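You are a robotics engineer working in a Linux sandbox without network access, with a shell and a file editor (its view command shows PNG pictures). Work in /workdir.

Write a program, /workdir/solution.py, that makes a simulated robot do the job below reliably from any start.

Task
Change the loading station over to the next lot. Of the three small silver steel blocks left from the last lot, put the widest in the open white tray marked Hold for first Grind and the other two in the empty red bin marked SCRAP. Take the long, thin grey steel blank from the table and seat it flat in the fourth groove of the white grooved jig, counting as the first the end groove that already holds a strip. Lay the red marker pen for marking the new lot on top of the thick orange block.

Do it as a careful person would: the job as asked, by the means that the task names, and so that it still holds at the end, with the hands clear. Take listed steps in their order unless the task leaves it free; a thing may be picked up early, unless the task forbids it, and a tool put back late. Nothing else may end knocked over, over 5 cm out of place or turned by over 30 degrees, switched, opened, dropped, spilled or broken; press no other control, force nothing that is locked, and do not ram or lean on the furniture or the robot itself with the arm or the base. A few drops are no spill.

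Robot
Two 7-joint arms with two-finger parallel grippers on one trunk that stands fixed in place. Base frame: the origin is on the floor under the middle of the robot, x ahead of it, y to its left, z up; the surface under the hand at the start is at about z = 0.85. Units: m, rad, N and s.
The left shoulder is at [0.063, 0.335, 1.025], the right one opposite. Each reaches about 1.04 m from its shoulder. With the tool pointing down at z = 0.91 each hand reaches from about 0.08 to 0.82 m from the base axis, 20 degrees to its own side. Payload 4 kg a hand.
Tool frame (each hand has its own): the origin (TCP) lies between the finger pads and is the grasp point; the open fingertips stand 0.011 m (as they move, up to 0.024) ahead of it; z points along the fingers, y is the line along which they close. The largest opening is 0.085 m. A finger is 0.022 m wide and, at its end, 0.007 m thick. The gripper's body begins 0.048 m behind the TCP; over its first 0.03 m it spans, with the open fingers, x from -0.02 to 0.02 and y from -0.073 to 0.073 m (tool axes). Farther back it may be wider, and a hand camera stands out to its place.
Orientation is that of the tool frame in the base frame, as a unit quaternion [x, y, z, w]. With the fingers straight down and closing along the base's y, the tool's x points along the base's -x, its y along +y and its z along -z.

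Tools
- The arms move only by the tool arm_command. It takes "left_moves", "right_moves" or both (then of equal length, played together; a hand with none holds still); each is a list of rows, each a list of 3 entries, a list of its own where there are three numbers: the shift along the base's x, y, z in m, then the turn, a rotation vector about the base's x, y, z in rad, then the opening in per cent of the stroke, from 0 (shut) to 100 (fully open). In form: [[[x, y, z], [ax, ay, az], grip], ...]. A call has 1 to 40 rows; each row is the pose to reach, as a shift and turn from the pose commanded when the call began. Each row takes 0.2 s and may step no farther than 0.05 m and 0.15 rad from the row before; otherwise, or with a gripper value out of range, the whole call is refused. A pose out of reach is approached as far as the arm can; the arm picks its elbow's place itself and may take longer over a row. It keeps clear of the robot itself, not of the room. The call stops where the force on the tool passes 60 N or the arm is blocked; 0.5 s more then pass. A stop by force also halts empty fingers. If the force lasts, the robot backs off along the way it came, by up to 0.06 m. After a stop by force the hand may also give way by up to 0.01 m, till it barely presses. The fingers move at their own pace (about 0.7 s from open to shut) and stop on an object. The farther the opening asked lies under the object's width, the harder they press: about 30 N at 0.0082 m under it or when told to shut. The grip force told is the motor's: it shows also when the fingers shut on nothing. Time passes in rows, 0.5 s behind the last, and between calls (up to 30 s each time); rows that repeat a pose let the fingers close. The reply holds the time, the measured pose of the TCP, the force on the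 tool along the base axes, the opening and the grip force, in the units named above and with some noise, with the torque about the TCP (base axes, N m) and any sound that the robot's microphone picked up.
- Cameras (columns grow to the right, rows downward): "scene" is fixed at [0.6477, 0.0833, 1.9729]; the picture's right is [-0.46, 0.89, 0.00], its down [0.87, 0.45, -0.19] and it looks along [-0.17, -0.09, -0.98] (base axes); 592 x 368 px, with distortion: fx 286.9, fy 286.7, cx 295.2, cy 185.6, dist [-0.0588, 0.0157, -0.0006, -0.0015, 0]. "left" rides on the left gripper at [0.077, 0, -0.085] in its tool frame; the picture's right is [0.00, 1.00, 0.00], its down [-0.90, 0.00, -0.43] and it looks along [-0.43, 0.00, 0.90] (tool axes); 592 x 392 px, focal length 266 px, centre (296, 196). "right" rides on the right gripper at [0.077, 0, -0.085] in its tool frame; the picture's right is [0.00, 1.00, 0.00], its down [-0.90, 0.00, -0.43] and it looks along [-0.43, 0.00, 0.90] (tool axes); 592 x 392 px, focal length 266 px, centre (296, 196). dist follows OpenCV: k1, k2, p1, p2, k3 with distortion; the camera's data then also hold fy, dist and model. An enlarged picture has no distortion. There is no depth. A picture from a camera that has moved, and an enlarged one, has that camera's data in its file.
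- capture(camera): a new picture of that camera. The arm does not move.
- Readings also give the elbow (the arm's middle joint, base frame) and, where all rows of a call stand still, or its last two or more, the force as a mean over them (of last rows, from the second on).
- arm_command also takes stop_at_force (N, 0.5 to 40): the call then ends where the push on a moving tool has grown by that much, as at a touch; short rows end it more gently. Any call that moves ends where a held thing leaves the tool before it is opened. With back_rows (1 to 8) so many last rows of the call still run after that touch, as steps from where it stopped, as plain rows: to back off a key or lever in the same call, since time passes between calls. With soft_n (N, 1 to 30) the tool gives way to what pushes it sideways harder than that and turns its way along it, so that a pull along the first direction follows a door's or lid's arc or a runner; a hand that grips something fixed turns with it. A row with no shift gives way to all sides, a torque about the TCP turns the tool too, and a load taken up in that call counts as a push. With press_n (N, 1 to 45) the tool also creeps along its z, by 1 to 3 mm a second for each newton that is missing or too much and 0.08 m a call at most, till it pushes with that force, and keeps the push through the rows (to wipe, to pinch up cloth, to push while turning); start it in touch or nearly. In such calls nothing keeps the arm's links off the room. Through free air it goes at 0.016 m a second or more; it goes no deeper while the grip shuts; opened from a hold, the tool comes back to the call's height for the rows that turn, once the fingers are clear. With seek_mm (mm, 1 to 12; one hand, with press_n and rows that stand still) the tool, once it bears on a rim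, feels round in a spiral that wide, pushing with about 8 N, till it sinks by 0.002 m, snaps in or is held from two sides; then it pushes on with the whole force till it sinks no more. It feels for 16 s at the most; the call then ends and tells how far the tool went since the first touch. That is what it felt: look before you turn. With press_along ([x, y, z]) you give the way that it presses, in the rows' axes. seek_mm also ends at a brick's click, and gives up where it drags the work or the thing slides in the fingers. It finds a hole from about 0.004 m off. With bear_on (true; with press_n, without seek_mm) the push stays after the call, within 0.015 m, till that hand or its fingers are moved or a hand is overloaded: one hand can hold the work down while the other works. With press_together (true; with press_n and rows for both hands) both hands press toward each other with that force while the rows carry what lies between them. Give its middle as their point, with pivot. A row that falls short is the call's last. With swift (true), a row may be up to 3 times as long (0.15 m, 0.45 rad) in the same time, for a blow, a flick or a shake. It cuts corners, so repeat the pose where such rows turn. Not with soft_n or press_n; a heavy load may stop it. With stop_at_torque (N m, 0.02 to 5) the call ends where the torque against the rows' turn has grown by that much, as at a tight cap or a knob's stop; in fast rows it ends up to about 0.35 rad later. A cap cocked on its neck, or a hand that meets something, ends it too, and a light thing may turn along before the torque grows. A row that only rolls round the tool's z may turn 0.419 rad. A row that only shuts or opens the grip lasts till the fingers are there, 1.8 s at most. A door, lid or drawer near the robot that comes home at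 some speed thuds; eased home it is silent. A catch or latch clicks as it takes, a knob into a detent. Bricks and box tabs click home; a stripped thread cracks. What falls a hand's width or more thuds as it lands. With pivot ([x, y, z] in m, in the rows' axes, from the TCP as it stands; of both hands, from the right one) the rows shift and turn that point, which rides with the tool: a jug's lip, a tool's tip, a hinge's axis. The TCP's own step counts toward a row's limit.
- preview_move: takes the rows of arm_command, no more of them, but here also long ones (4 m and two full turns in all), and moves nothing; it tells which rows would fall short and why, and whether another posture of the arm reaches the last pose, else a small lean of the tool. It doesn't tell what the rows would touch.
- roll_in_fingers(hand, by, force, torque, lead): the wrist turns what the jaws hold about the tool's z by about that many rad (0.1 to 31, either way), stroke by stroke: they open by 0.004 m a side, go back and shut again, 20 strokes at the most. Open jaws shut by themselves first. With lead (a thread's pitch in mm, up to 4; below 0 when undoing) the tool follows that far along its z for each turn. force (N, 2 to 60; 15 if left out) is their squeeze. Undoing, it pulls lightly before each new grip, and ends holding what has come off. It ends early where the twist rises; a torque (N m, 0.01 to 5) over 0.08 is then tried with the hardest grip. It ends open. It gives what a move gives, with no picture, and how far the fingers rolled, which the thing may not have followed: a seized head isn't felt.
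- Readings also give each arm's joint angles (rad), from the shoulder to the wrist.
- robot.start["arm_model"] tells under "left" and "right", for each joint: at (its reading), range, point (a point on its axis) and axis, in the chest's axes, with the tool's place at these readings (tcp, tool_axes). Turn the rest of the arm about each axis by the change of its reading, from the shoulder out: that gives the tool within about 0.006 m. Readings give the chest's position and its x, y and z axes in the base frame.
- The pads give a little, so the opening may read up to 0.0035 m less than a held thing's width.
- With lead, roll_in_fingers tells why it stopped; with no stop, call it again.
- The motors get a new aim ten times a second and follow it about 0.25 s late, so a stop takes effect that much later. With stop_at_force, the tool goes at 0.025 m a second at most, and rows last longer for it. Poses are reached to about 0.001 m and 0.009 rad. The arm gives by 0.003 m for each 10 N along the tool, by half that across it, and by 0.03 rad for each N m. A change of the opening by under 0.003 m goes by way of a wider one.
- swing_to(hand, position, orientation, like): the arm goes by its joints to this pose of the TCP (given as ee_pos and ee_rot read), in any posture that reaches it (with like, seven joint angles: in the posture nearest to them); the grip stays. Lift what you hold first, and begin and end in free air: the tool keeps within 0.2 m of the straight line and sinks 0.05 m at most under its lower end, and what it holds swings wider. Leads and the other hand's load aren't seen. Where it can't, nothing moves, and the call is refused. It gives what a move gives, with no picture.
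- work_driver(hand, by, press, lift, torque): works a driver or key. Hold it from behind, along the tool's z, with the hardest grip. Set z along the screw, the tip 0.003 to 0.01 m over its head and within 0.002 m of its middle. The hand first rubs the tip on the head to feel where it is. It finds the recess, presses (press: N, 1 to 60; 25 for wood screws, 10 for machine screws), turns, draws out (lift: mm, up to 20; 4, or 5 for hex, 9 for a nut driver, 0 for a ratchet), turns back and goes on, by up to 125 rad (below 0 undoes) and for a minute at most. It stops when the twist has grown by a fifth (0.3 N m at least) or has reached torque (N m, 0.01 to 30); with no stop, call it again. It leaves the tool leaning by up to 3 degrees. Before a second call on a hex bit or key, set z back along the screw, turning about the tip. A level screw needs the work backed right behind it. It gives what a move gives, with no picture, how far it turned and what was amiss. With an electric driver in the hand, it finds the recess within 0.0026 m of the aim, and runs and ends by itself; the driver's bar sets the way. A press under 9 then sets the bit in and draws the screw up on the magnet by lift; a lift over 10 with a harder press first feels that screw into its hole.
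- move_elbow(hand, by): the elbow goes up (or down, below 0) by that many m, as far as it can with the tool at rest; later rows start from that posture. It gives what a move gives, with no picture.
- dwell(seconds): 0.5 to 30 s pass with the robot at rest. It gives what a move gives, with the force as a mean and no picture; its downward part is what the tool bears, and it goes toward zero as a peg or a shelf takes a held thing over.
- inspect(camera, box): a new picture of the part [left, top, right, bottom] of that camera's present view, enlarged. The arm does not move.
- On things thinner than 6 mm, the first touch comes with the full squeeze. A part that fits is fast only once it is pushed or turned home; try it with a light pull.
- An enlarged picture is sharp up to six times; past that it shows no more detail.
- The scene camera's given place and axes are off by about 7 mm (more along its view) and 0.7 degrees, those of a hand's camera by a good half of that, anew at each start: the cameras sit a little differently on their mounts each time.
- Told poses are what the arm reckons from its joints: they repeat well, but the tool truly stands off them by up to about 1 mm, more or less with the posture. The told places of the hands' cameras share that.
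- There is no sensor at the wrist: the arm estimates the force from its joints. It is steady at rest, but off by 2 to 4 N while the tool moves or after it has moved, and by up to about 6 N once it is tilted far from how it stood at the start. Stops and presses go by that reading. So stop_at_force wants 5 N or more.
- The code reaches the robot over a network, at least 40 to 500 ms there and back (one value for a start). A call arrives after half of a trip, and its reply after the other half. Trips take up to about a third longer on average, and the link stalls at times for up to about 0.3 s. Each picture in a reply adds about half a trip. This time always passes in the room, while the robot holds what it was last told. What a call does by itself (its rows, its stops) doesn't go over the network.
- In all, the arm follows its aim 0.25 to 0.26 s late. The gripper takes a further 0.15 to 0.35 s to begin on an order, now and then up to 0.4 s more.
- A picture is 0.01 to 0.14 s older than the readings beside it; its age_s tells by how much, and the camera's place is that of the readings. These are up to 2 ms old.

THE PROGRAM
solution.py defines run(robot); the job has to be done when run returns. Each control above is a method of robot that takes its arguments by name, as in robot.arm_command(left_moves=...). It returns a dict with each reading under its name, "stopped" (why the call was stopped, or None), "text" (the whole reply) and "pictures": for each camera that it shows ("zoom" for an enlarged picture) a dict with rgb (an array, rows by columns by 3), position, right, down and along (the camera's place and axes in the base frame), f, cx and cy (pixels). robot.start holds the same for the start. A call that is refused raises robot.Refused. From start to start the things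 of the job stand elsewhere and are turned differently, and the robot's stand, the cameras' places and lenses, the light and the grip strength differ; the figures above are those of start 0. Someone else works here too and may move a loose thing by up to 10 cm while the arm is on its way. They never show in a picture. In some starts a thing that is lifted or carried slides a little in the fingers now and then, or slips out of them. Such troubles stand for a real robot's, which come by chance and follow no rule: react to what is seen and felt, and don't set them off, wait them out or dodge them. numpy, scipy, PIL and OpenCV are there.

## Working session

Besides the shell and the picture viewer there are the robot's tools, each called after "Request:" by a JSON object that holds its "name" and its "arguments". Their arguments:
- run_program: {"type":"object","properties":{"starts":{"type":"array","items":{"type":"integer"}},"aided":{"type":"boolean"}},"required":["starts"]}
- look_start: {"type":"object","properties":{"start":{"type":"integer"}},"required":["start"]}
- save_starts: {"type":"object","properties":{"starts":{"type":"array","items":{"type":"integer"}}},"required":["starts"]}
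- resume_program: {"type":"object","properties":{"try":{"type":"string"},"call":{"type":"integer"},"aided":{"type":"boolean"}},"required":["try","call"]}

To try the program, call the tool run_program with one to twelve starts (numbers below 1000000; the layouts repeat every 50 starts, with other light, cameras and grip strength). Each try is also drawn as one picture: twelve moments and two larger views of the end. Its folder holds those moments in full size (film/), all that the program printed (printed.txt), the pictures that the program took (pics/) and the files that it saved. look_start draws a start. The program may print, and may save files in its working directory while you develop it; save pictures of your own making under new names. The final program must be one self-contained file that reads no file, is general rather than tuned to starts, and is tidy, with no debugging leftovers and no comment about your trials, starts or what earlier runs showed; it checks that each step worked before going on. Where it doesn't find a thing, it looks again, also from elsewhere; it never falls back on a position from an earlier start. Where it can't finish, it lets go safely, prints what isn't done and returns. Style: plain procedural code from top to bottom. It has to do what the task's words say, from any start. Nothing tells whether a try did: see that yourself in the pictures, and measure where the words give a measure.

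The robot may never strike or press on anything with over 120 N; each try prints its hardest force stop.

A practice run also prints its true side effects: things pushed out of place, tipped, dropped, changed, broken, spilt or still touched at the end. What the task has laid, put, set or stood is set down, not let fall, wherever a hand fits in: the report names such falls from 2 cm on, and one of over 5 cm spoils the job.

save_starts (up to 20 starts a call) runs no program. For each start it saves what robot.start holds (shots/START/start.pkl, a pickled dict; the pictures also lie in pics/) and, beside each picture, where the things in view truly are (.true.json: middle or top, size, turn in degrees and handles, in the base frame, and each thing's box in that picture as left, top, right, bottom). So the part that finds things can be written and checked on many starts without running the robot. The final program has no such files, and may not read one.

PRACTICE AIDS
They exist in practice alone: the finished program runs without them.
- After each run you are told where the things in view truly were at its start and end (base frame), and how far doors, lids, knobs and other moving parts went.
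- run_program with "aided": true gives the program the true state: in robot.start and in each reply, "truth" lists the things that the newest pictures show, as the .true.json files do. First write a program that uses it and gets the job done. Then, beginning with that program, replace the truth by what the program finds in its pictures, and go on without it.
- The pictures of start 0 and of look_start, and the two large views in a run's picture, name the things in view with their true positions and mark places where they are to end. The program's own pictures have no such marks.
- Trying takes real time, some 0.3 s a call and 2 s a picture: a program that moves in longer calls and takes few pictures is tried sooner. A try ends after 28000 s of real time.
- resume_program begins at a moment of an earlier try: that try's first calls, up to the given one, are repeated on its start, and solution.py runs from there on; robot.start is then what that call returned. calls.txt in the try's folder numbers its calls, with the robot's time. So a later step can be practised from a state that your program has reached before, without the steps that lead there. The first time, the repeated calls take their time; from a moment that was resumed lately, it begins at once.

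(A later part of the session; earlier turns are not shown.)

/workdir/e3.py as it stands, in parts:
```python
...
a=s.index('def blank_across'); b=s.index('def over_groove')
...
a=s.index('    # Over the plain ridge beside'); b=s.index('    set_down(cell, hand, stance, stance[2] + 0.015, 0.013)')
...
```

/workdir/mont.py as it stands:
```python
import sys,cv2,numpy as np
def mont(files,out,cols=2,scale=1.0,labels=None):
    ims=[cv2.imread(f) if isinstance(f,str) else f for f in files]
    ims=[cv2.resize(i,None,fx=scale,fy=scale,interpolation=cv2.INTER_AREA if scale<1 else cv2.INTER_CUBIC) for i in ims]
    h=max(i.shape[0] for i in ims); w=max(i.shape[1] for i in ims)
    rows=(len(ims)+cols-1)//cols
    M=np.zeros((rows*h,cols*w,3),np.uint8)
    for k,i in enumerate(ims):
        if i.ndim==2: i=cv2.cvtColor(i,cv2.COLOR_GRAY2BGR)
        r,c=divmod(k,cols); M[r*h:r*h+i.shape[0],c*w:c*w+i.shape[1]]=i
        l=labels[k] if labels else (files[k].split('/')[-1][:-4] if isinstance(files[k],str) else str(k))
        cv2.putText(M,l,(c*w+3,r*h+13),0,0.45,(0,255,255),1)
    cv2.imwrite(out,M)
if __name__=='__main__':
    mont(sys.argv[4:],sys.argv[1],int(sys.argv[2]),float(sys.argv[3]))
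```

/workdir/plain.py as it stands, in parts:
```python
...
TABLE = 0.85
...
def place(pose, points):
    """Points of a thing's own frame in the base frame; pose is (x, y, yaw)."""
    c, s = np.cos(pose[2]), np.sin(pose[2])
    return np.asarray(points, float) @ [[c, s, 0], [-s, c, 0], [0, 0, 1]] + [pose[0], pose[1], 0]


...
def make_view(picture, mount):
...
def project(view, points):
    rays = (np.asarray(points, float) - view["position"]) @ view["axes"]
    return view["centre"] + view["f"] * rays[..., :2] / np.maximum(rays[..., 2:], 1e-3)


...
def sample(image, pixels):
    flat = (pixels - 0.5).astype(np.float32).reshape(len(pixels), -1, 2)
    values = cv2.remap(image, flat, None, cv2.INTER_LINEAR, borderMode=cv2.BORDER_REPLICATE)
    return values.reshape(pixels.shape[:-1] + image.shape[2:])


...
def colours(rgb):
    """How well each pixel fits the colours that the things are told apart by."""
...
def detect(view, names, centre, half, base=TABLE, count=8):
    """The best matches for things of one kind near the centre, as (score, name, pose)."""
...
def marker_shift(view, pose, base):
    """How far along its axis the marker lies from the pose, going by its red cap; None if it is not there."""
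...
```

```bash
cd /workdir; cat p_job.py
```

```text
# ---------------------------------------------------------------- picking up and setting down
# A load's pose is that of the thing in the level frame of the stance that holds it.

CORNER = 0.011          # half the width of a fingertip
PINCH_LEAN = -0.3       # flat fingertips ride over a thin strip; their corners hold it


def ahead_of(stance, x, y=0.0, z=0.0):
    return stance + np.r_[place([0, 0, stance[3]], [x, y, z]), 0, 0, 0]


def steep_holds(extent):
    """How the low corners of the fingertips can take a block beside a wall, as (lean, shift, turn)."""
    return [(side * lean, side * (CORNER * np.cos(lean) - 0.003 - 0.3 * extent), turn)
            for side, lean, turn in product((1, -1), (0.35, 0.5, 0.65), (0, 0.15, -0.15))]


def plan_grasp(cell, hand, name, pose, surface):
    """A stance from which the fingers can close on the thing, their opening, and how it will then lie in them."""
    (length, width, _), base, spot = SHAPES[name]["size"], SURFACES[surface], pose
    leans, shifts, rise, middle = (0, 0.2, -0.2), (0, 0.006, -0.006), 0.002, 0
    if name == "marker":
        shifts = (0, 0.015, -0.015, 0.03, -0.03)
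    elif name == "blank":
        leans, shifts, rise, middle = (PINCH_LEAN,), (0, -0.02, 0.02, -0.04), 0, -0.003
        x, y, turn = relative(cell["things"]["jig"], pose)
        if surface == "jig" and abs(turn) < 0.45 and abs(x) < (0.07 if abs(turn) < 0.15 else 0.02):
            # The jig's cross channel leaves room for the fingertips.
            y -= x * np.tan(turn)
            if abs(wrapped(y, 0, PITCH)) + length / 2 * abs(turn) < 0.004:
                base, y = GROOVE_FLOOR, y - wrapped(y, 0, PITCH)
            spot, shifts = place(cell["things"]["jig"], [0, y, 0]), (0,)
    usual = [(lean, shift, 0) for shift in shifts for lean in leans]
    ways = [(False, 0.016, 0.006, usual), (False, 0.008, 0.002, usual)]
    if name in BLOCKS:
        ways.insert(1, (True, 0.012, 0.003, usual))
        ways += [(False, 0.008, 0.002, steep_holds(length)), (True, 0.008, 0.002, steep_holds(width))]
    below = [surface] if surface in ("jig", "orange block") else []
    for by_ends, play, least, holds in ways:
        extent, span, z = (width, length, base) if by_ends else (length, width, base + rise)
        options = [(ahead_of(np.r_[spot[:2], z, yaw + turn, lean * heading(yaw + turn)], middle + shift, 0,
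                             CORNER * abs(np.sin(lean))),
                    0.8 * abs(shift) + 0.04 * abs(lean) + 0.03 * abs(turn) + 0.2 * (spot[:2] - pose[:2]) @ heading(yaw))
                   for yaw in pose[2] + np.pi * (by_ends / 2 + np.arange(2)) for lean, shift, turn in holds]
        stance = best_stance(cell, hand, options, hand_points(span + play), least + cell["caution"], [name, *below])
        if stance is not None:
            load = {"name": name, "span": span, "extent": extent, "hang": stance[2] - base,
                    "pose": np.r_[local(stance[[0, 1, 3]], pose)[0], 0, 0], "lean": stance[4:] @ heading(stance[3])}
            return stance, span + play, load
    return None


def plan_lift(cell, hand, name, pose, surface):
    """The same for a leaning blank, which the fingers take between its lower end and its prop."""
    (length, width, _), slope = SHAPES[name]["size"], pose[3]
    foot = place(pose, [-length / 2, 0, SURFACES[surface]])
    options = []
    for along, turn, tilt in product((0.05, 0.035, 0.02), (0, np.pi), (0, slope / 2, slope)):
        rise = max(along * np.sin(slope) - 0.008, 0.001 + CORNER * abs(np.sin(tilt)))
        point = foot + np.r_[along * np.cos(slope) * heading(pose[2]), rise]
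        options.append((np.r_[point, pose[2] + turn, tilt * heading(pose[2])],
                        0.04 * abs(tilt - slope / 2) - 0.2 * along))
    for play, least in ((0.02, 0.006), (0.01, 0.002)):
        stance = best_stance(cell, hand, options, hand_points(width + play), least)
        if stance is not None:
            uphill = np.sign(np.cos(stance[3] - pose[2]))
            lean = stance[4:] @ heading(stance[3]) - uphill * slope
            middle = uphill * (length / 2 - np.linalg.norm(stance[:3] - foot))
            return stance, width + play, {"name": name, "span": width, "extent": length, "lean": lean,
                                          "hang": CORNER * abs(np.sin(lean)), "pose": np.array([middle, 0, 0])}
    return None


def marker_shift(view, pose, base):
    """How far along its axis the marker lies from the pose, going by its red cap; None if it is not there."""
    along = np.arange(-0.1, 0.1005, 0.001)
    warm = colour_along(view, "warm", place(pose, np.c_[along, 0 * along, 0 * along + base + 0.017]))
    fits = [(np.mean([warm[(along > shift + start) & (along < shift + end)].mean() * sign
                      for start, end, sign in ((0.025, 0.04, 1), (0.004, 0.017, -1), (-0.056, -0.04, -1))]), shift)
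            for shift in np.arange(-0.03, 0.0305, 0.001)]
    best = max(fits)[0]
    return np.median([shift for fit, shift in fits if fit > best - 0.01]) if best > 0.2 else None


def slide_out(cell, hand):
    """Draws a load that reaches under the orange block out from under it."""
    stance, load = cell[hand]["stance"], cell[hand]["load"]
    slab = solids("orange block", cell["things"]["orange block"])
    if clearance([stance], load_points(load), slab)[0] < 0.002:
        options = [(ahead_of(stance, *distance * heading(angle), 0.002), distance)
                   for distance in np.arange(0.01, 0.1, 0.01) for angle in np.arange(8) * np.pi / 4]
        free = best_stance(cell, hand, options, hand_points(cell[hand]["gap"], load), 0.004)
        if free is not None:
            move(cell, hand, free, step=0.005)


def touching(point, yaw, tilt):
    """The stance at which the lowest part of the shut fingertips is at the point."""
    stance = np.r_[point, yaw, tilt]
    corners = hand_turn(stance).apply([(x, y, 0) for x in (-CORNER, CORNER) for y in (-0.007, 0.007)])
    return stance - np.r_[corners[corners[:, 2] < corners[:, 2].min() + 0.0005].mean(0), 0, 0, 0]


def plan_drag(cell, hand, name, pose, surface):
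    """Two stances between which shut fingers draw a thing into the open; None if there are none."""
    (length, width, height), points = SHAPES[name]["size"], hand_points(0)
    body = np.array([(x, y, 0) for x in np.linspace(-0.5, 0.5, 15) * length for y in (-width / 2, width / 2)])
    lying, ways = np.r_[pose[:2], SURFACES[surface] + height, pose[2], 0, 0], []
    for distance, angle in product((0.03, 0.05, 0.075), np.arange(12) * np.pi / 6):
        shift = np.r_[distance * heading(pose[2] + angle), 0, 0, 0, 0]
        room = clearance([lying] + path_through([lying, lying + shift], 0.01), body, boxes(cell, [name]))
        if (room.min() > min(room[0], 0) - 0.001 and room[-1] > 0.008
                and all(lies_within(cell, surface, point) for point in place(pose + shift[:3], body))):
            ways.append((min(room[-1], 0.035) - 0.1 * distance, shift))
    for _, shift in sorted(ways, key=lambda way: -way[0])[:8]:
        options = [(touching(ahead_of(lying, part * length)[:3], pose[2] + turn, tilt * unit(shift[:2])),
                    0.05 * abs(tilt) + 0.03 * abs(part))
                   for part, turn, tilt in product((0, -0.3, 0.3), np.arange(12) * np.pi / 6,
                                                   (0, -0.15, 0.15, -0.3, 0.3, -0.45, -0.6))]
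        stance = best_stance(cell, hand, options, points, 0.002, [name])
        if (stance is not None and best_stance(cell, hand, [(stance + shift, 0)], points, 0.002, [name]) is not None
                and plan_grasp(cell, hand, name, pose + shift[:3], surface)):
            return stance, stance + shift
    return None


def first_plan(plan, cell, hands, *thing):
    """The first of the hands for which there is a plan, and that plan."""
    plans = ((hand, plan(cell, hand, *thing)) for hand in hands)
    return next((option for option in plans if option[1]), None)


def drag_clear(cell, hand, start, end):
    use(cell, hand)
    cell[hand]["opening"] = 0
    travel(cell, hand, at_height(start, start[2] + 0.028))
    set_fingers(cell, hand, 0)
    if lower(cell, hand, at_height(start, start[2] - 0.008), 0.002) and cell[hand]["stance"][2] < start[2] + 0.004:
        touch = cell[hand]["stance"]
        play(cell, hand, path_through([touch, at_height(end, touch[2])], 0.003), press_n=8, press_along=[0, 0, -1])
    cell["last seen"] = cell[hand]["stance"][:2]
    play(cell, hand, [ahead_of(cell[hand]["stance"], 0, 0, rise) for rise in (0.008, 0.016, 0.025)])


def take(cell, hands, name, pose, surface):
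    """Picks the thing up, or else draws it away from what is in the fingers' way. Tells whether it is held."""
    cell["things"] = {other: at for other, at in cell["things"].items()
                      if other in LARGE or other == name or not near_any(at, [pose], 0.012)}
    leaning = name == "leaning blank"
    grasp = first_plan(plan_lift if leaning else plan_grasp, cell, hands, name, pose, surface)
    if grasp:
        pick_up(cell, grasp[0], *grasp[1], pose, surface)
    else:
        drag = None if leaning else first_plan(plan_drag, cell, hands, name, pose, surface)
        if drag is None:
            raise RuntimeError("neither hand can get at it")
        drag_clear(cell, drag[0], *drag[1])
    return bool(grasp)


def pick_up(cell, hand, stance, opening, load, pose, surface):
    name = load["name"]
    use(cell, hand)
    cell[hand]["opening"] = opening
    travel(cell, hand, at_height(stance, stance[2] + 0.028))
    set_fingers(cell, hand, opening)
    thin = name == "blank"
    move(cell, hand, at_height(stance, stance[2] + 0.028))
    touched = lower(cell, hand, at_height(stance, stance[2] - 0.006 * thin), 0.002)
    if touched and cell[hand]["stance"][2] > stance[2] + (0.0015 if thin else 0.004):
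        raise RuntimeError("a finger came down on something")
    if name == "marker":
        shift = marker_shift(look(cell, hand), pose, SURFACES[surface])
        if shift is None or abs(shift) > 0.012:
            raise RuntimeError("it is not between the fingers")
    if thin:
        load["hang"] += min(cell[hand]["stance"][2] - stance[2], 0) * (surface == "jig")
        play(cell, hand, [at_height(stance, cell[hand]["stance"][2] - 0.0012)])
    if thin and surface == "jig":
        set_fingers(cell, hand, load["span"] + 0.001)
    set_fingers(cell, hand, load["span"] - 0.0055 if "blank" in name else 0)
    gap = cell[hand]["gap"]
    if not any(low < gap < high for low, high in SHAPES[name]["gaps"]):
        raise RuntimeError("the fingers did not close on it")
    cell[hand]["load"] = {**load, "least gap": gap - 0.003}
    cell["things"].pop(name, None)
    if surface == "table":
        slide_out(cell, hand)
    move(cell, hand, ahead_of(cell[hand]["stance"], 0, 0, 0.025), step=0.008)


def carrying_stance(load, pose, base):
    """The stance at which the load lies level at the pose."""
    yaw = pose[2] - load["pose"][2]
    return np.r_[place([*pose[:2], yaw], [*-load["pose"][:2], 0])[:2], base + load["hang"],
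                 yaw, load["lean"] * heading(yaw)]


def set_down(cell, hand, stance, clear, slack):
    """Lowers the load from the clear height till it rests, lets go and draws back."""
    move(cell, hand, at_height(stance, clear))
    touched = clear > stance[2] + 0.015 and lower(cell, hand, at_height(stance, stance[2] + 0.01), 0.005)
    touched = touched or lower(cell, hand, at_height(stance, stance[2] - 0.008), 0.0015)
    if not touched or cell[hand]["stance"][2] > stance[2] + slack:
        raise RuntimeError("it did not come to rest where it should")
    let_go(cell, hand)
    move(cell, hand, at_height(stance, stance[2] + 0.02), step=0.008)
    move(cell, hand, at_height(stance, max(clear, stance[2] + 0.04)))


def let_go(cell, hand):
    cell[hand]["load"], cell["last seen"] = None, cell[hand]["stance"][:2]
    set_fingers(cell, hand, cell[hand]["gap"] + 0.008)


def put_aside(cell, hand):
    """Lays the load on a free part of the table that both hands reach."""
    load = cell[hand]["load"]
    poses = [np.r_[place(cell["station"], [x, y, 0])[:2], cell["station"][2] + turn] for x in (-0.185, -0.155, -0.09)
             for y in np.arange(-0.1, 0.42, 0.03) for turn in (np.pi / 2, -np.pi / 2)]
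    options = [(carrying_stance(load, pose, TABLE), 0.05 * abs(pose[1])) for pose in poses]
    stance = best_stance(cell, hand, options, hand_points(0.05, load), 0.005)
    if stance is None:
        raise RuntimeError("there is no room on the table")
    use(cell, hand)
    travel(cell, hand, at_height(stance, stance[2] + 0.03))
    set_down(cell, hand, stance, stance[2] + 0.03, 0.015)
    cell["things"][load["name"].removeprefix("leaning ")] = ahead_of(stance, load["pose"][0])[[0, 1, 3]]


def bring(cell, hand, target, plan, beside=None):
    """Takes the load to just above the place that the plan chooses, and looks whether the target is still there.

    It looks from the given step beside the place, or else from where the target's near edge is in view.
    Gives the stance for setting down, and the view."""
    for again in (False, True):
        stance, load = plan(cell, hand, target), cell[hand]["load"]
        if stance is None:
            put_aside(cell, hand)
            raise RuntimeError("the hand cannot get at its place")
        above = at_height(stance, TABLE + SHAPES[target]["size"][2] + 0.03 + load["hang"])
        corners = np.vstack([box_corners(box) for box in solids(target, cell["things"][target])])
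        x, y = beside or (np.clip(local(stance[[0, 1, 3]], corners)[:, 0].min() + 0.083, -0.06, 0.03), 0)
        options = [(ahead_of(above, part * x, y), -0.02 * part) for part in (1, 0.5, 0)]
        lookout = best_stance(cell, hand, options, hand_points(cell[hand]["gap"], load), 0.01)
        use(cell, hand)
        travel(cell, hand, above if lookout is None else lookout)
        view = look(cell, hand)
        if again or hand not in cell["seeing"] or still_there(cell, view, target):
            return np.r_[stance[:3], cell[hand]["stance"][3:]], view
        locate(cell, target, cell["things"][target])


# ---------------------------------------------------------------- the three kinds of place

def put_places(cell):
    """Where the things lie that have been put in their places."""
    return [place(cell["things"][target], [*point, 0]) for target, point in cell["put"]]


def place_within(cell, hand, target):
    """A stance that sets the load on the floor of the bin or the tray, if possible apart from what lies there."""
    load, pose = cell[hand]["load"], cell["things"][target]
    away, options = outward(hand, pose), []
    sideways, askews = ((0.008,), (0, -0.2, 0.2, -0.35, 0.35)) if target == "bin" else ((0.02, 0.04, 0.055), (0,))
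    for x, y in product(np.arange(-0.06, 0.07, 0.02), np.r_[0, sideways, np.negative(sideways)]):
        point = place(pose, [x, y, SURFACES[target] + load["hang"]])
        cost = 0.05 * np.hypot(x, y) + 0.03 * near_any(point, put_places(cell), 0.035)
        for quarter, askew, tilt in product(range(4), askews, (0, 0.12, -0.12, 0.24, 0.36, 0.48)):
            yaw = pose[2] + quarter * np.pi / 2 + askew
            tipped = np.linalg.norm(tilt * away - load["lean"] * heading(yaw))
            options.append((np.r_[point, yaw, tilt * away], cost + 0.01 * abs(askew) + 0.02 * tipped))
    return best_stance(cell, hand, options, hand_points(cell[hand]["gap"] + 0.008, {**load, "hang": 0}), 0.004)


def put_in(cell, hand, target):
    """Sets the load down on the floor of the bin or the tray. Tells whether it is there."""
    stance, _ = bring(cell, hand, target, place_within)
    set_down(cell, hand, stance, TABLE + SHAPES[target]["size"][2] + 0.025, 0.018)
    if not still_there(cell, look(cell, hand), target):
        locate(cell, target, cell["things"][target])
    return lies_within(cell, target, cell["last seen"], 0.015)


def place_in_groove(cell, hand, target):
    """A stance that sets the blank into the fourth groove; None unless it is held near its middle."""
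    load = cell[hand]["load"]
    if abs(load["pose"][0]) > 0.028:
        return None
    options = [(carrying_stance(load, cell["things"][target] + [0, 0, turn], GROOVE_FLOOR), 0) for turn in (0, np.pi)]
    return best_stance(cell, hand, options, hand_points(0.02, load), 0, [target, "orange block"])


def refit_jig(cell, view):
    jig, share = fit(view, "jig", cell["things"]["jig"])
    if share < 0.4:
        raise RuntimeError("the jig is not where it was")
    cell["things"]["jig"] = jig


def blank_across(view, stance, load):
    """The blank's pose in the fingers, with its shift across them and its turn measured on its near half."""
    (length, width, height), x, step = SHAPES["blank"]["size"], load["pose"][0], 0.0001
    along, across = np.meshgrid(np.arange(max(x - length / 2, -0.1) + 0.004, -0.016, 4 * step),
                                np.arange(-0.0085, 0.0085, step), indexing="ij")
    points, fits = np.dstack([along, across, 0 * along + stance[2] - load["hang"] + height]), []
    for turn in np.arange(-0.03, 0.031, 0.002):
        grey = sample(view["grey"], project(view, place(stance[[0, 1, 3]] + [0, 0, turn], points)))
        slopes = np.sqrt(abs(gaussian_filter(grey, (3, 2.5), order=(0, 1)))).mean(0)
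        for gap in round(width / step) + np.arange(-10, 3, 2):
            merit = slopes[:-gap] * slopes[gap:]
            fits.append((merit.max(), across[0, merit.argmax()] + gap * step / 2, turn))
    _, y, turn = max(fits)
    return np.array([x, y + x * turn, turn])


def blank_along(sights, load):
    """The same with its shift along itself measured on its near end, from several pairs of view and stance."""
    (length, _, height), (x, y, turn) = SHAPES["blank"]["size"], load["pose"]
    offsets = np.arange(-0.107, -0.025, 0.00012)
    # The end crosses both margins of the blank in every view; a mark on it or an edge below it does not.
    ends = [sharpness(view, ahead_of(stance, 0, y - x * turn)[[0, 1, 3]] + [0, 0, turn],
                      stance[2] - load["hang"] + height, 1, margin, offsets)
            for view, stance in sights for margin in ((-0.0052, -0.0028), (0.0028, 0.0052))]
    ends = np.prod(np.abs(ends), axis=0) ** (1 / len(ends))
    ends *= np.exp(-((offsets - max(x - length / 2, -0.1)) / 0.02) ** 2)
    shift = offsets[ends.argmax()] + length / 2 - x if ends.max() > 0.005 else 0
    return load["pose"] + [shift, shift * turn, 0]


def over_groove(cell, hand, view, rise):
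    """Lines the blank up above the fourth groove as the view shows it. Gives the stance that seats it."""
    refit_jig(cell, view)
    jig, yaw = cell["things"]["jig"], cell[hand]["stance"][3]
    stance = carrying_stance(cell[hand]["load"], np.r_[jig[:2], wrapped(jig[2], yaw, np.pi)], GROOVE_FLOOR)
    move(cell, hand, at_height(stance, stance[2] + rise), step=0.01)
    return stance


def blank_is_seated(cell, hand):
    """Looks whether the blank lies along the fourth groove and covers no part of its rim."""
    jig = cell["things"]["jig"]
    hand = go_over(cell, [hand, *SIDE], np.r_[jig[:2], GROOVE_FLOOR], 0.1, [jig[2], jig[2] + np.pi]) or hand
    view = look(cell, hand, WIDE)
    refit_jig(cell, view)
    jig = cell["things"]["jig"]
    pose = across_channel(view, jig)
    if pose is None or abs(local(jig, pose)[1]) > 0.002:
        return False
    edges = trace(view, "jig", jig, TABLE, 0.002)
    shown = edges["points"][abs(misfit(view, jig, edges) - 0.0002) < 0.00075]
    whole, _ = outline(view, "jig", jig, TABLE)
    return (abs(whole[:, 1]) < 0.008).sum() - (abs(shown[:, 1]) < 0.008).sum() < 3


def seat_blank(cell, hand, target):
    """Sets the blank into the fourth groove. Tells whether it lies in it."""
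    # The first view is from over the plain ridge beside the groove, so the two show the blank on different grounds.
    stance, first = bring(cell, hand, target, place_in_groove, (0.03, PITCH / 2))
    if hand in cell["seeing"]:
        load, beside = cell[hand]["load"], cell[hand]["stance"]
        over_groove(cell, hand, first, 0.02)
        view, above = look(cell, hand), cell[hand]["stance"]
        load["pose"] = blank_across(view, above, load)
        load["pose"] = blank_along([(first, beside), (view, above)], load)
        stance = over_groove(cell, hand, view, 0.015)
    set_down(cell, hand, stance, stance[2] + 0.015, 0.013)
    return blank_is_seated(cell, hand)


def place_on_top(cell, hand, target):
    """A stance that lays the marker along the top of the orange block, beside its screws."""
    load, pose = cell[hand]["load"], cell["things"][target]
    options = [(carrying_stance(load, np.r_[place(pose, [x, 0.009, 0])[:2], pose[2] + turn], SURFACES[target]), abs(x))
               for x in (0, -0.012, 0.012, -0.024, 0.024) for turn in (0, np.pi)]
    return best_stance(cell, hand, options, hand_points(0.028, load), 0.002, [target])


def lay_on(cell, hand, target):
    """Lays the marker on the orange block. Tells whether it stays well within its top."""
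    stance, _ = bring(cell, hand, target, place_on_top)
    set_down(cell, hand, stance, stance[2] + 0.025, 0.012)
    cell["robot"].dwell(seconds=2)
    match = confirm(cell, [hand, *SIDE], ["marker"], (0, "marker", cell["things"][target]), target)
    return match is not None and lies_within(cell, target, match[2], 0.01)


# ---------------------------------------------------------------- the job

# What is moved, where the search for it begins (from the jig), where it goes and how it is put there.
STEPS = [("put the widest block in the tray", ["block 20"], (0.06, 0.36), "tray", put_in),
         ("put the second block in the bin", ["block 10", "block 5"], (-0.16, -0.04), "bin", put_in),
         ("put the third block in the bin", ["block 10", "block 5"], (-0.16, -0.04), "bin", put_in),
         ("seat the blank in the fourth groove", ["blank", "leaning blank"], (-0.14, 0.28), "jig", seat_blank),
         ("lay the marker on the orange block", ["marker"], (-0.1, 0.33), "orange block", lay_on)]


def back_off(cell):
    """After a mishap, frees empty fingers, raises a hand that is low and straightens a twisted arm."""
    for hand in SIDE:
        try:
            if not cell[hand]["load"] and cell[hand]["opening"] < cell[hand]["gap"] - 0.002:
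                set_fingers(cell, hand, cell[hand]["gap"] + 0.008)
            stance = cell[hand]["stance"]
            if stance[2] < TABLE + 0.13:
                move(cell, hand, at_height(stance, stance[2] + 0.02), step=0.01)
            straighten(cell, hand, 0.9)
        except (RuntimeError, cell["robot"].Refused):
            continue


def do_step(cell, names, start, target, put):
    """Moves one thing to its place, trying again after a mishap. Gives what went wrong last, or None."""
    cell["last seen"] = place(cell["station"], [*start, 0])[:2]
    surfaces, missed, trouble = ["table"], [], None
    for _ in range(10):
        try:
            if trouble:
                locate(cell, target, cell["things"][target])
            if not holder(cell):
                not_at = put_places(cell) + [pose for pose in missed if near_any(pose, missed, 0.01) > 2]
                goal = cell["things"][target]
                name, pose, surface = find(cell, names, cell["last seen"], surfaces, not_at, [goal])
                # Every second try at the same place looks for a hold with more room round the hand.
                cell["last seen"], cell["caution"] = pose[:2], 0.005 * (near_any(pose, missed, 0.01) % 2)
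                missed.append(pose)
                if surface == target == "bin":
                    break
                if not take(cell, hands_for(cell, pose, goal), name, pose, surface):
                    continue
            surfaces, missed = SURFACES, []
            if put(cell, holder(cell), target):
                break
            trouble = "it is not in its place"
        except (RuntimeError, cell["robot"].Refused) as error:
            trouble = str(error)
            back_off(cell)
        except LookupError as error:
            return str(error)
    else:
        return trouble or "it could not be picked up"
    cell["put"].append((target, local(cell["things"][target], cell["last seen"])))
    return None


def free_hand(cell, hand):
    """Gets rid of what the hand still holds: on a free part of the table, or else on what lies below it."""
    try:
        put_aside(cell, hand)
    except (RuntimeError, cell["robot"].Refused):
        if cell[hand]["load"]:
            lower(cell, hand, at_height(cell[hand]["stance"], TABLE - 0.005), 0.004)
            let_go(cell, hand)
        back_off(cell)


def run(robot):
    cell = {"robot": robot, "things": {}, "put": [], "seeing": list(SIDE), "view yaw": 0.0}
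    for hand in SIDE:
        cell[hand] = {"opening": STROKE, "load": None, "mount": np.zeros(6), "short of": []}
    note_reply(cell, robot.start)
    steps_left = list(STEPS)
    try:
        survey(cell)
        while steps_left:
            words, *step = steps_left[0]
            trouble = do_step(cell, *step)
            if trouble:
                print(f"Not done: {words} ({trouble}).")
            steps_left.pop(0)
            if holder(cell):
                free_hand(cell, holder(cell))
        for hand in SIDE:
            park(cell, hand)
    except (LookupError, RuntimeError, robot.Refused) as error:
        back_off(cell)
        for words, *_ in steps_left:
            print(f"Not done: {words} ({error}).")
```

```bash
cd /workdir; python - <<'E'
from mont import mont
import cv2,glob
d='runs/062_start43/pics/'
names=['000_scene','160_left','163_zoom','169_right','172_right','175_left','179_zoom','184_right','187_right','191_left','194_zoom','196_zoom']
ims=[cv2.resize(cv2.imread(d+n+'.png'),(592,392))[...,::-1] for n in names]
mont(ims,'pics/a.png',3,1.0,names)
E
```

```text
(no output)
```

View /workdir/pics/a.png

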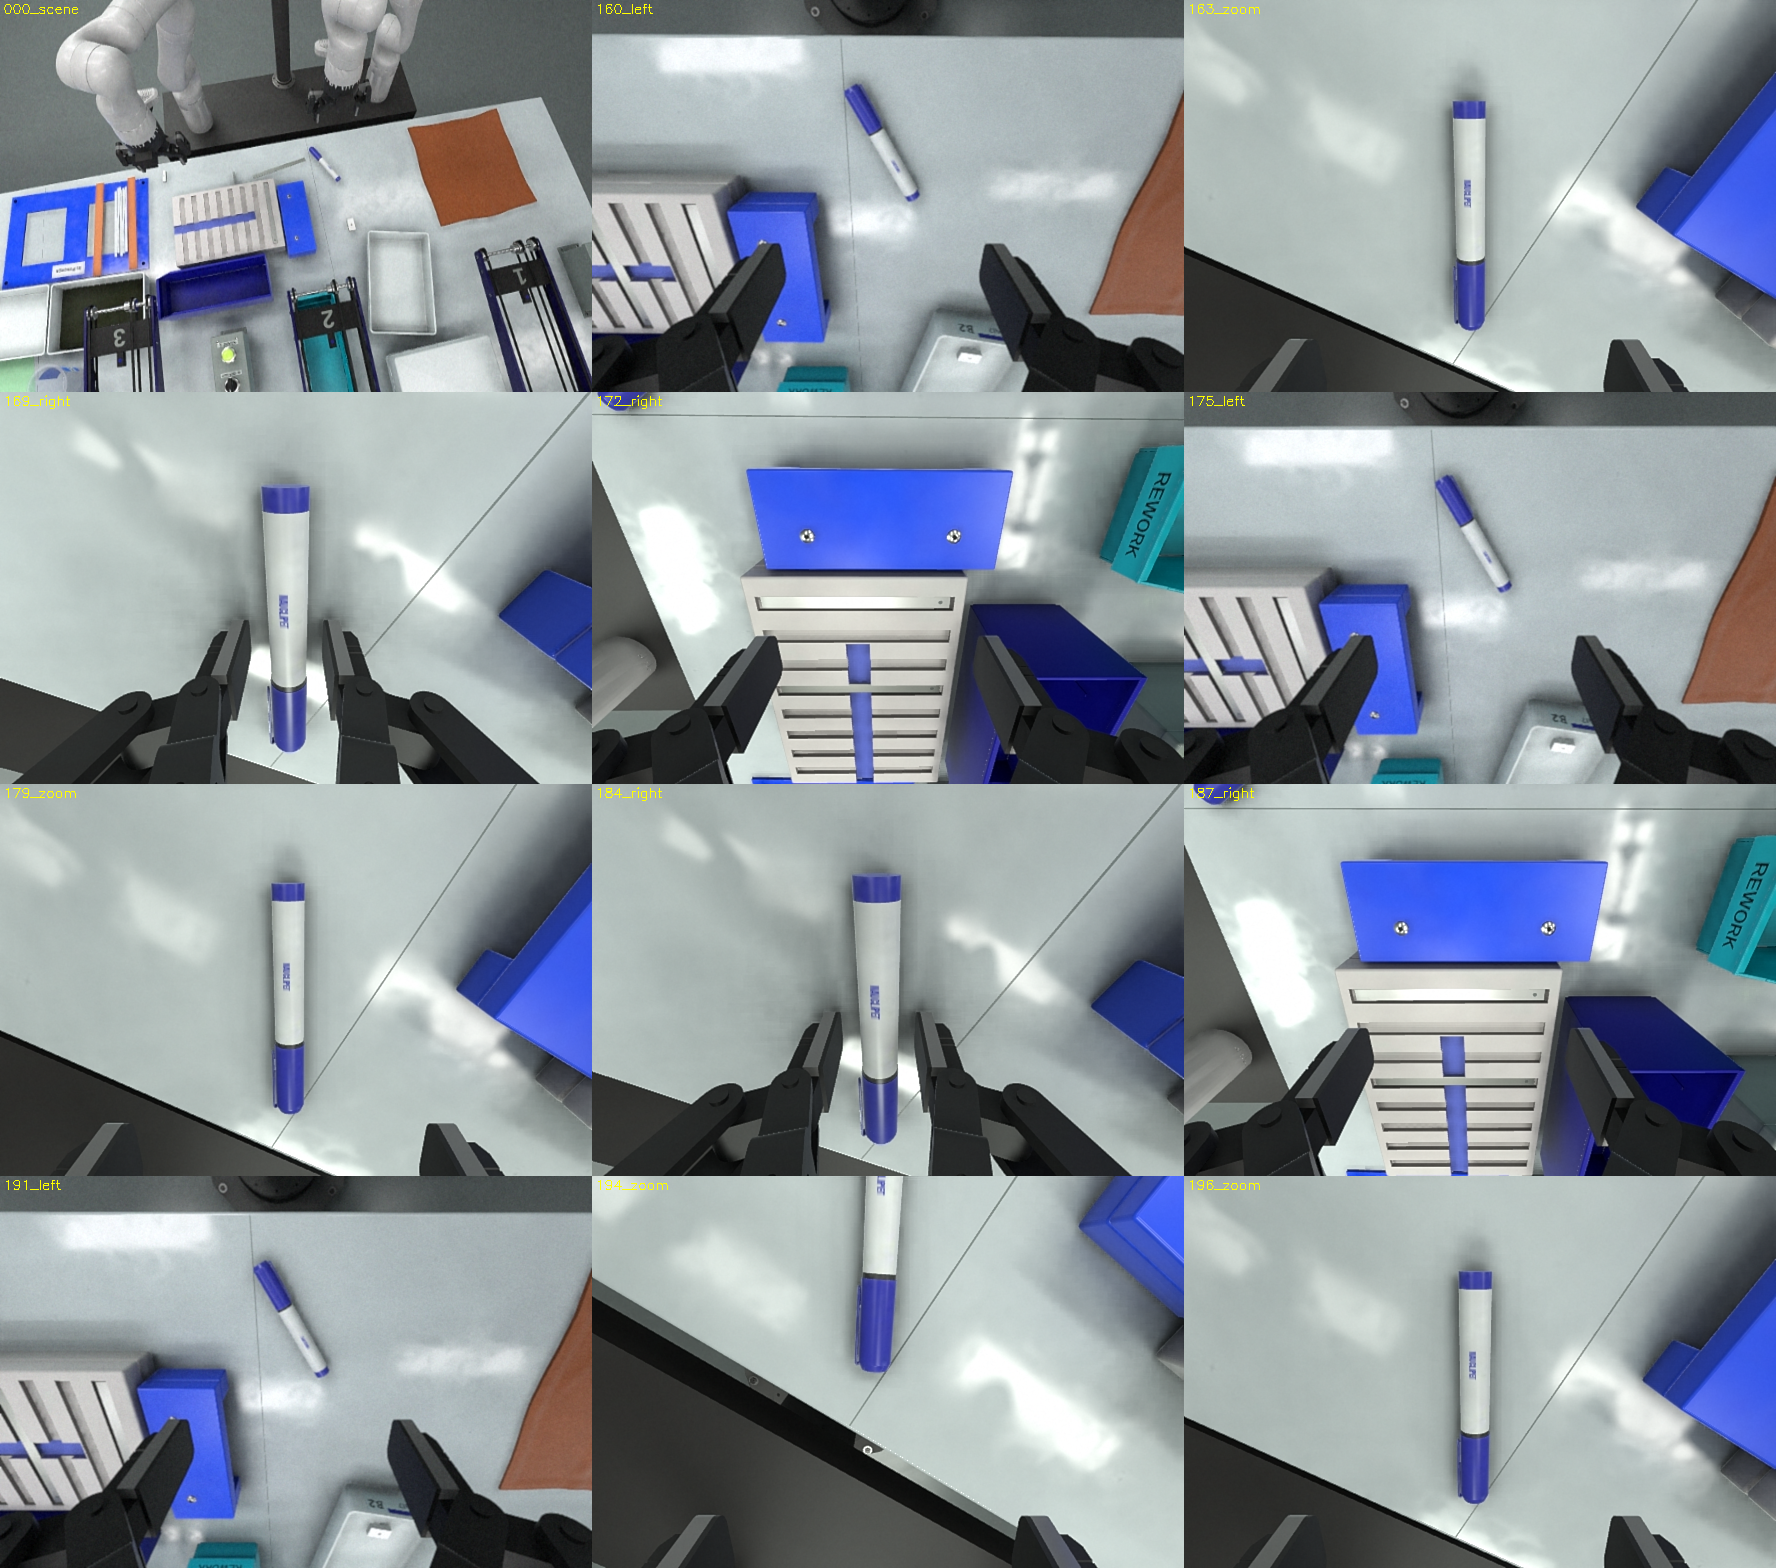

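```bash
cd /workdir; cat p_shapes.py p_vision.py p_fit.py p_arm.py p_find.py p_job.py > plain.py; sed -n 160,186p runs/062_start43/calls.txt | cut -c1-220; cat runs/062_start43/pics/169_right.json; cat runs/062_start43/pics/163_zoom.json
```

```text
160 375.9 s inspect
161 378.1 s arm_command
162 378.1 s inspect
163 381.1 s arm_command
164 381.1 s inspect
165 386.6 s arm_command
166 390.2 s arm_command
167 390.2 s capture
168 395.7 s arm_command
169 402.2 s arm_command
170 402.3 s capture
171 408.3 s arm_command
172 411.2 s swing_to
173 415.1 s arm_command
174 418.8 s arm_command
175 418.8 s capture
176 423.5 s arm_command
177 429.3 s arm_command
178 429.4 s capture
179 432.6 s arm_command
180 432.7 s inspect
181 437.0 s arm_command
182 441.4 s arm_command
183 441.5 s capture
184 447.0 s arm_command
185 449.7 s arm_command
186 449.8 s capture
{"position": [0.4194, 0.1005, 0.9611], "right": [0.4893, -0.8721, -0.0039], "down": [-0.7872, -0.4436, 0.4283], "along": [-0.3752, -0.2065, -0.9037], "f": 265.8, "cx": 296.0, "cy": 196.0, "age_s": 0.03}{"position": [0.4185, 0.0988, 1.0773], "right": [0.4917, -0.8708, 0.0006], "down": [-0.7884, -0.4449, 0.4249], "along": [-0.3698, -0.2094, -0.9053], "f": 385.7, "cx": 296.0, "cy": 270.0, "age_s": 0.045}
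```

```bash
cd /workdir; cat p_arm.py
```

```text
# ---------------------------------------------------------------- the arms
# A stance is (x, y, z, yaw, tilt toward x, tilt toward y) of the point between the fingertips.
# At yaw 0 the fingers close along y and the camera is on the robot's side.

SIDE = {"right": -1, "left": 1}
TIP = 0.024             # from the TCP to the ends of the fingers
WRIST = 0.334           # from the wrist to the ends of the fingers
REACH = 0.723           # from the shoulder to the wrist
STROKE = 0.085
OVER_THINGS = TABLE + 0.145
FLIP = Rotation.from_euler("y", np.pi)


def heading(angle):
    return np.array([np.cos(angle), np.sin(angle)])


def hand_turn(stances):
    """The turn of the hand's frame: x away from the camera, z up the fingers."""
    stances = np.asarray(stances)
    return (Rotation.from_rotvec(stances[..., [5, 4, 4]] * [1, -1, 0])
            * Rotation.from_rotvec(stances[..., 3:4] * [0, 0, 1]))


def shoulder(hand):
    return np.array([0.063, SIDE[hand] * 0.335, 1.025])


def outward(hand, point):
    return unit(point[:2] - shoulder(hand)[:2])


def wrist_of(hand, stance):
    """The wrist's place from the shoulder, and the yaw at which the last joint is in the middle of its range."""
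    wrist = stance[:3] + hand_turn(stance).apply([0, 0, WRIST]) - shoulder(hand)
    return wrist, np.arctan2(wrist[1], wrist[0]) + SIDE[hand] * np.pi


def note_reply(cell, reply):
    """Keeps the latest readings, with each hand's stance and the gap between its fingers."""
    cell["reply"] = reply
    for hand in SIDE:
        turn = Rotation.from_quat(reply[hand + "_ee_rot"])
        down = turn.apply([0, 0, 1])
        tilt = down[:2] / np.sinc(np.arccos(-down[2].clip(-1)) / np.pi)
        stance = np.r_[reply[hand + "_ee_pos"] + TIP * down, 0, tilt]
        stance[3] = wrapped((hand_turn(stance).inv() * turn * FLIP).as_rotvec()[2],
                            wrist_of(hand, stance)[1] - SIDE[hand] * reply[hand + "_joint angles"][6])
        cell[hand].update(stance=stance, gap=reply[hand + "_finger_gap"])


def grip_order(cell, hand):
    return float(np.clip(100 * cell[hand]["opening"] / STROKE, 0, 100))


def play(cell, hand, stances, **options):
    """One call of the arm, with a row for each stance. Tells why it stopped, if it did."""
    start = cell["reply"][hand + "_ee_pos"]
    back = Rotation.from_quat(cell["reply"][hand + "_ee_rot"]).inv()
    rows = [[(stance[:3] + hand_turn(stance).apply([0, 0, TIP]) - start).tolist(),
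             (hand_turn(stance) * FLIP * back).as_rotvec().tolist(), grip_order(cell, hand)] for stance in stances]
    note_reply(cell, cell["robot"].arm_command(**{hand + "_moves": rows}, **options))
    check_hold(cell, hand)
    return cell["reply"]["stopped"]


def check_hold(cell, hand):
    load = cell[hand]["load"]
    if load and cell[hand]["gap"] < load["least gap"]:
        cell[hand]["load"] = None
        cell["last seen"] = cell[hand]["stance"][:2]
        raise RuntimeError("it slipped out of the fingers")


def set_fingers(cell, hand, opening):
    cell[hand]["opening"] = opening
    rows = [[[0, 0, 0], [0, 0, 0], grip_order(cell, hand)]] * 2
    note_reply(cell, cell["robot"].arm_command(**{hand + "_moves": rows}))


def path_through(corners, step):
    """Stances along straight lines from just after the first corner to the last."""
    path = []
    for start, change in zip(corners, np.diff(corners, axis=0)):
        count = int(max(np.linalg.norm(change[:3]) / step, np.linalg.norm(change[3:]) / 0.125) + 0.98)
        path += [start + change * (k + 1) / count for k in range(count)]
    return path or corners[-1:]


def at_height(stance, z):
    return np.r_[stance[:2], z, stance[3:]]


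def move(cell, hand, *stances, step=0.04):
    """Moves through free air in straight lines, and checks that the hand arrives."""
    path = path_through([cell[hand]["stance"], *stances], step)
    for first in range(0, len(path), 40):
        stopped = play(cell, hand, path[first:first + 40])
        miss = abs(cell[hand]["stance"] - path[:first + 40][-1])
        if stopped or miss[:3].max() > 0.006 or miss[3:].max() > 0.05:
            if not stopped:
                cell[hand]["short of"].append(stances[-1])
            raise RuntimeError(f"the {hand} hand did not get through: {stopped or 'out of reach'}")


def lower(cell, hand, stance, step):
    """Feels its way down to the stance. Tells whether it touched something on the way."""
    path = path_through([cell[hand]["stance"], stance], step)
    return any(play(cell, hand, path[first:first + 40], stop_at_force=6) for first in range(0, len(path), 40))


# ---------------------------------------------------------------- room for the hands

# What is fixed round the jig's first place, in its frame: x from and to, y from and to, height.
FURNITURE = [(0.16, 0.8, -0.33, -0.195, 0.19), (0.21, 0.8, 0.11, 0.285, 0.19), (0.21, 0.8, 0.59, 0.76, 0.19),
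             (0.28, 0.8, -0.09, 0.0, 0.15), (0.08, 0.26, -0.9, -0.285, 0.09), (-0.21, 0.08, -0.7, -0.25, 0.015)]


def box_of(pose, x, y, half_length, half_width, height):
    return np.r_[place(pose, [x, y, 0])[:2], pose[2]], half_length, half_width, TABLE + height


def solids(name, pose):
    """A thing as boxes: (pose, half length, half width, top)."""
    length, width, height = SHAPES[name]["size"]
    if name == "jig":
        return [box_of(pose, 0, -0.0195, 0.099, 0.1525, height)]
    if name in ("bin", "tray"):
        return [wall for side in (-1, 1) for wall in (
            box_of(pose, 0, side * (width / 2 - 0.003), length / 2, 0.003, height),
            box_of(pose, side * (length / 2 - 0.003), 0, 0.003, width / 2, height))]
    return [box_of(pose, 0, 0, length / 2, width / 2, height)]


def boxes(cell, leave_out=()):
    """All that is known to stand on the table."""
    fixed = [box_of(cell["station"], (x0 + x1) / 2, (y0 + y1) / 2, (x1 - x0) / 2, (y1 - y0) / 2, height)
             for x0, x1, y0, y1, height in FURNITURE]
    return fixed + [box for name, pose in cell["things"].items() if name not in leave_out
                    for box in solids(name, pose)]


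def hand_points(gap, load=None):
    """Points on the outside of a gripper and its load, in the hand's frame."""
    finger, knuckle = gap / 2 + 0.0075, 0.062 + 0.13 * gap
    slices = [(-0.011, 0.011, finger, 0), (-0.011, 0.011, finger, 0.034), (-0.02, 0.02, knuckle, 0.085),
              *np.linspace((-0.02, 0.02, finger + 0.018, 0.044), (-0.02, 0.02, knuckle, 0.08), 7),
              (-0.095, -0.066, 0.016, 0.108), (-0.038, 0.038, 0.04, 0.125), (-0.07, 0.04, 0.046, 0.168)]
    points = []
    for x0, x1, y, z in slices:
        for along in np.linspace(0, 1, int(max(x1 - x0, 2 * y) / 0.008) + 2):
            points += [(x0 + along * (x1 - x0), side, z) for side in (-y, y)]
            points += [(end, y * (2 * along - 1), z) for end in (x0, x1)]
    return np.vstack([points, load_points(load)]) if load else np.array(points)


def load_points(load, grow=0.0, height=0.0):
    """Points along the sides of a load, in the hand's frame."""
    along = np.linspace(-0.5, 0.5, 15) * (load["extent"] + 2 * grow) + load["pose"][0]
    return Rotation.from_euler("y", load["lean"]).apply(
        [(x, side * (load["span"] / 2 + grow), height - load["hang"]) for x in along for side in (-1, 1)])


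def clearance(stances, points, obstacles):
    """For each stance, the least distance from the gripper's points to the boxes."""
    stances = np.array(stances)
    points = points @ hand_turn(stances).as_matrix().transpose(0, 2, 1) + stances[:, None, :3]
    least = np.full(len(stances), 1.0)
    for pose, length, width, top in obstacles:
        outside = np.dstack([abs(local(pose, points)) - [length, width], points[..., 2] - top])
        distance = np.linalg.norm(np.maximum(outside, 0), axis=2) + np.minimum(outside.max(2), 0)
        least = np.minimum(least, distance.min(1))
    return least


def within_reach(hand, stance):
    """The stance with its yaw in the wrist's range, or None if the arm cannot take it and rise from it."""
    wrist, middle = wrist_of(hand, stance)
    lifted = wrist + [0, 0, max(OVER_THINGS - stance[2], 0)]
    yaw = wrapped(stance[3], middle)
    if np.linalg.norm(wrist) > 0.26 and np.linalg.norm(lifted) < REACH - 0.003 and abs(yaw - middle) < np.radians(166):
        return np.r_[stance[:3], yaw, stance[4:]]
    return None


def best_stance(cell, hand, options, points, least, leave_out=()):
    """Of (stance, cost) options, a cheap one in reach that leaves much room; None if none leaves the least."""
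    options = [(within_reach(hand, stance), cost) for stance, cost in options]
    options = [(stance, cost) for stance, cost in options if stance is not None]
    if not options:
        return None
    stances, costs = np.array([stance for stance, _ in options]), np.array([cost for _, cost in options], float)
    room = clearance(stances, points, boxes(cell, leave_out))
    costs += 0.0005 * abs(stances[:, 3] - cell[hand]["stance"][3]) - np.minimum(room, 0.02) + (room < least)
    for failed in cell[hand]["short of"]:
        costs += 0.1 * (abs(stances - failed) < [0.05, 0.05, 0.2, 0.2, 0.1, 0.1]).all(1)
    return stances[costs.argmin()] if room[costs.argmin()] >= least else None


def raised(hand, stance, z):
    """The stance taken up to the height, and drawn in toward the shoulder as far as the arm then needs."""
    stance = at_height(stance, max(stance[2], z))
    wrist, _ = wrist_of(hand, stance)
    excess = np.linalg.norm(wrist[:2]) - np.sqrt(REACH ** 2 - wrist[2] ** 2)
    return stance - np.r_[max(excess, 0) * unit(wrist[:2]), 0, 0, 0, 0]


def travel(cell, hand, stance):
    """Goes up, round the shoulder at the lowest height that clears everything, and down to the stance."""
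    start, obstacles, centre = cell[hand]["stance"], boxes(cell), shoulder(hand)[:2]
    points = hand_points(max(cell[hand]["gap"], cell[hand]["opening"]), cell[hand]["load"])
    radius, middle, routes = np.linalg.norm([start[:2], stance[:2]] - centre, axis=1).mean(), (start + stance) / 2, []
    for z in np.arange(TABLE + 0.035, TABLE + 0.25, 0.01):
        for distance in (radius, min(radius, 0.45)) if z > OVER_THINGS else (radius,):
            middle[:2] = centre + distance * outward(hand, middle)
            corners = [raised(hand, corner, height) for corner, height in (
                (start, min(z, OVER_THINGS)), (start, z), (middle, z), (stance, z), (stance, min(z, OVER_THINGS)))]
            room = clearance(corners + path_through(corners, 0.015), points, obstacles).min()
            routes.append((round(min(room, 0.018), 3), corners))
        if max(room for room, _ in routes) >= 0.018:
            break
    move(cell, hand, *max(routes, key=lambda route: route[0])[1], stance)


def straighten(cell, hand, most):
    """Where the elbow has wandered farther round than the most, swings the arm back upright, high in free air."""
    side, away = SIDE[hand], outward(hand, cell[hand]["stance"])
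    for bearing in (float(np.clip(side * np.arctan2(away[1], away[0]), -0.4, 0.8)), 0.8, 0.0):
        if abs(cell["reply"][hand + "_joint angles"][2]) <= most:
            return
        point = shoulder(hand)[:2] + 0.38 * heading(side * bearing)
        travel(cell, hand, np.r_[point, TABLE + 0.25, side * (bearing + np.pi), 0, 0])
        try:
            note_reply(cell, cell["robot"].swing_to(hand=hand, position=cell["reply"][hand + "_ee_pos"],
                                                    orientation=cell["reply"][hand + "_ee_rot"],
                                                    like=[-bearing, 0.2, 0, 1.4, 0, 1.55, 0]))
        except cell["robot"].Refused:
            continue
        check_hold(cell, hand)


def park(cell, hand):
    """Takes the hand out to its own side."""
    side = SIDE[hand]
    straighten(cell, hand, 1.2)
    stance = np.array([0.38, side * 0.65, 1.06, side * np.clip(side * cell[hand]["stance"][3], 1.5, 5), 0, 0])
    if abs(cell[hand]["stance"] - stance)[:3].max() > 0.02:
        travel(cell, hand, stance)


def use(cell, hand):
    """Makes way for this hand, and gets it ready."""
    park(cell, "left" if hand == "right" else "right")
    if not cell[hand]["load"]:
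        straighten(cell, hand, 2.0)
```

```bash
cd /workdir; cat > t41.py <<'E'
from plain import *
import json
def load(p):
    j=json.load(open(p+'.json')); j['rgb']=cv2.imread(p+'.png')[...,::-1]; return j
d='runs/062_start43/pics/'
for a,b in (('163_zoom','169_right'),('179_zoom','184_right'),('196_zoom','199_zoom')):
    v=make_view(load(d+a),np.zeros(6))
    m=detect(v,['marker'],np.array([.35,.06]),(0.13,0.13))
    print(m[:2])
    pose=m[0][2]
    v2=make_view(load(d+b),np.zeros(6))
    print(marker_shift(v2,pose,TABLE))
    along=np.arange(-0.1,0.1005,0.004)
    P=place(pose,np.c_[along,0*along,0*along+TABLE+0.017])
    rgb=sample(v2['rgb'],project(v2,P))
    if b.startswith('169'):
      for x,c,w,px in zip(along,rgb,colours(rgb)['warm'],project(v2,P)): print(round(x,3),c.round(),round(w,2),px.round())
E
python t41.py; python - <<'E'
from mont import mont
d='/workdir/runs/062_start43/pics/'
import cv2
im=cv2.imread(d+'169_right.png')
cv2.imwrite('/workdir/pics/a.png',cv2.resize(im[60:392,196:396],None,fx=3,fy=3,interpolation=cv2.INTER_CUBIC))
E
```

```text
[(np.float64(0.8928496298554026), 'marker', array([0.34645596, 0.06464703, 3.65356161])), (np.float64(0.5955326904625353), 'marker', array([0.27203005, 0.02474983, 0.47700997]))]
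None
-0.1 [194. 197. 185.] 0.0 [282.  -2.]
-0.096 [192. 195. 183.] 0.0 [282.  15.]
-0.092 [188. 191. 179.] 0.0 [282.  30.]
-0.088 [184. 186. 175.] 0.0 [283.  46.]
-0.084 [177. 178. 168.] 0.0 [283.  60.]
-0.08 [169. 170. 159.] 0.0 [283.  74.]
-0.076 [134. 134. 126.] 0.0 [283.  87.]
-0.072 [168.  75.  72.] 1.0 [284. 100.]
-0.068 [165.  74.  69.] 1.0 [284. 113.]
-0.064 [209. 215. 207.] 0.0 [284. 125.]
-0.06 [207. 213. 205.] 0.0 [284. 136.]
-0.056 [210. 216. 209.] 0.0 [285. 147.]
-0.052 [212. 217. 210.] 0.0 [285. 158.]
-0.048 [217. 223. 215.] 0.0 [285. 168.]
-0.044 [222. 228. 219.] 0.0 [285. 178.]
-0.04 [221. 227. 219.] 0.0 [285. 188.]
-0.036 [219. 226. 218.] 0.0 [286. 197.]
-0.032 [185. 130. 124.] 0.6 [286. 206.]
-0.028 [195. 152. 145.] 0.1 [286. 215.]
-0.024 [220. 194. 186.] 0.0 [286. 224.]
-0.02 [207. 171. 164.] 0.0 [286. 232.]
-0.016 [223. 229. 221.] 0.0 [286. 240.]
-0.012 [220. 226. 219.] 0.0 [287. 247.]
-0.008 [219. 227. 219.] 0.0 [287. 255.]
-0.004 [223. 229. 222.] 0.0 [287. 262.]
0.0 [224. 231. 223.] 0.0 [287. 269.]
0.004 [221. 230. 222.] 0.0 [287. 276.]
0.008 [219. 227. 219.] 0.0 [287. 283.]
0.012 [221. 227. 219.] 0.0 [287. 289.]
0.016 [170. 177. 170.] 0.0 [288. 296.]
0.02 [187. 152. 146.] 0.0 [288. 302.]
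0.024 [195. 151. 144.] 0.13 [288. 308.]
0.028 [189. 144. 137.] 0.23 [288. 314.]
0.032 [183. 137. 131.] 0.3 [288. 319.]
0.036 [181. 132. 126.] 0.43 [288. 325.]
0.04 [181. 127. 121.] 0.6 [288. 330.]
0.044 [176. 122. 116.] 0.67 [288. 336.]
0.048 [177. 119. 112.] 0.79 [288. 341.]
0.052 [178. 116. 109.] 0.92 [288. 346.]
0.056 [180. 114. 106.] 1.0 [289. 351.]
0.06 [179. 110. 104.] 1.0 [289. 355.]
0.064 [203. 158. 148.] 0.12 [289. 360.]
0.068 [217. 222. 209.] 0.0 [289. 365.]
0.072 [219. 225. 211.] 0.0 [289. 369.]
0.076 [224. 229. 215.] 0.0 [289. 373.]
0.08 [226. 231. 217.] 0.0 [289. 378.]
0.084 [201. 204. 198.] 0.0 [289. 382.]
0.088 [88. 92. 90.] 0.0 [289. 386.]
0.092 [88. 93. 90.] 0.0 [289. 390.]
0.096 [88. 92. 89.] 0.0 [289. 394.]
0.1 [88. 92. 90.] 0.0 [289. 398.]
[(np.float64(0.9384734135073065), 'marker', array([0.35148449, 0.06745315, 3.65583678])), (np.float64(0.6555621593240607), 'marker', array([0.2719972 , 0.02483146, 0.47137896]))]
None
[(np.float64(0.9014676403784115), 'marker', array([0.34696143, 0.0648238 , 3.65095003])), (np.float64(0.5818813656577874), 'marker', array([0.27246462, 0.02491016, 0.48073724]))]
None
```

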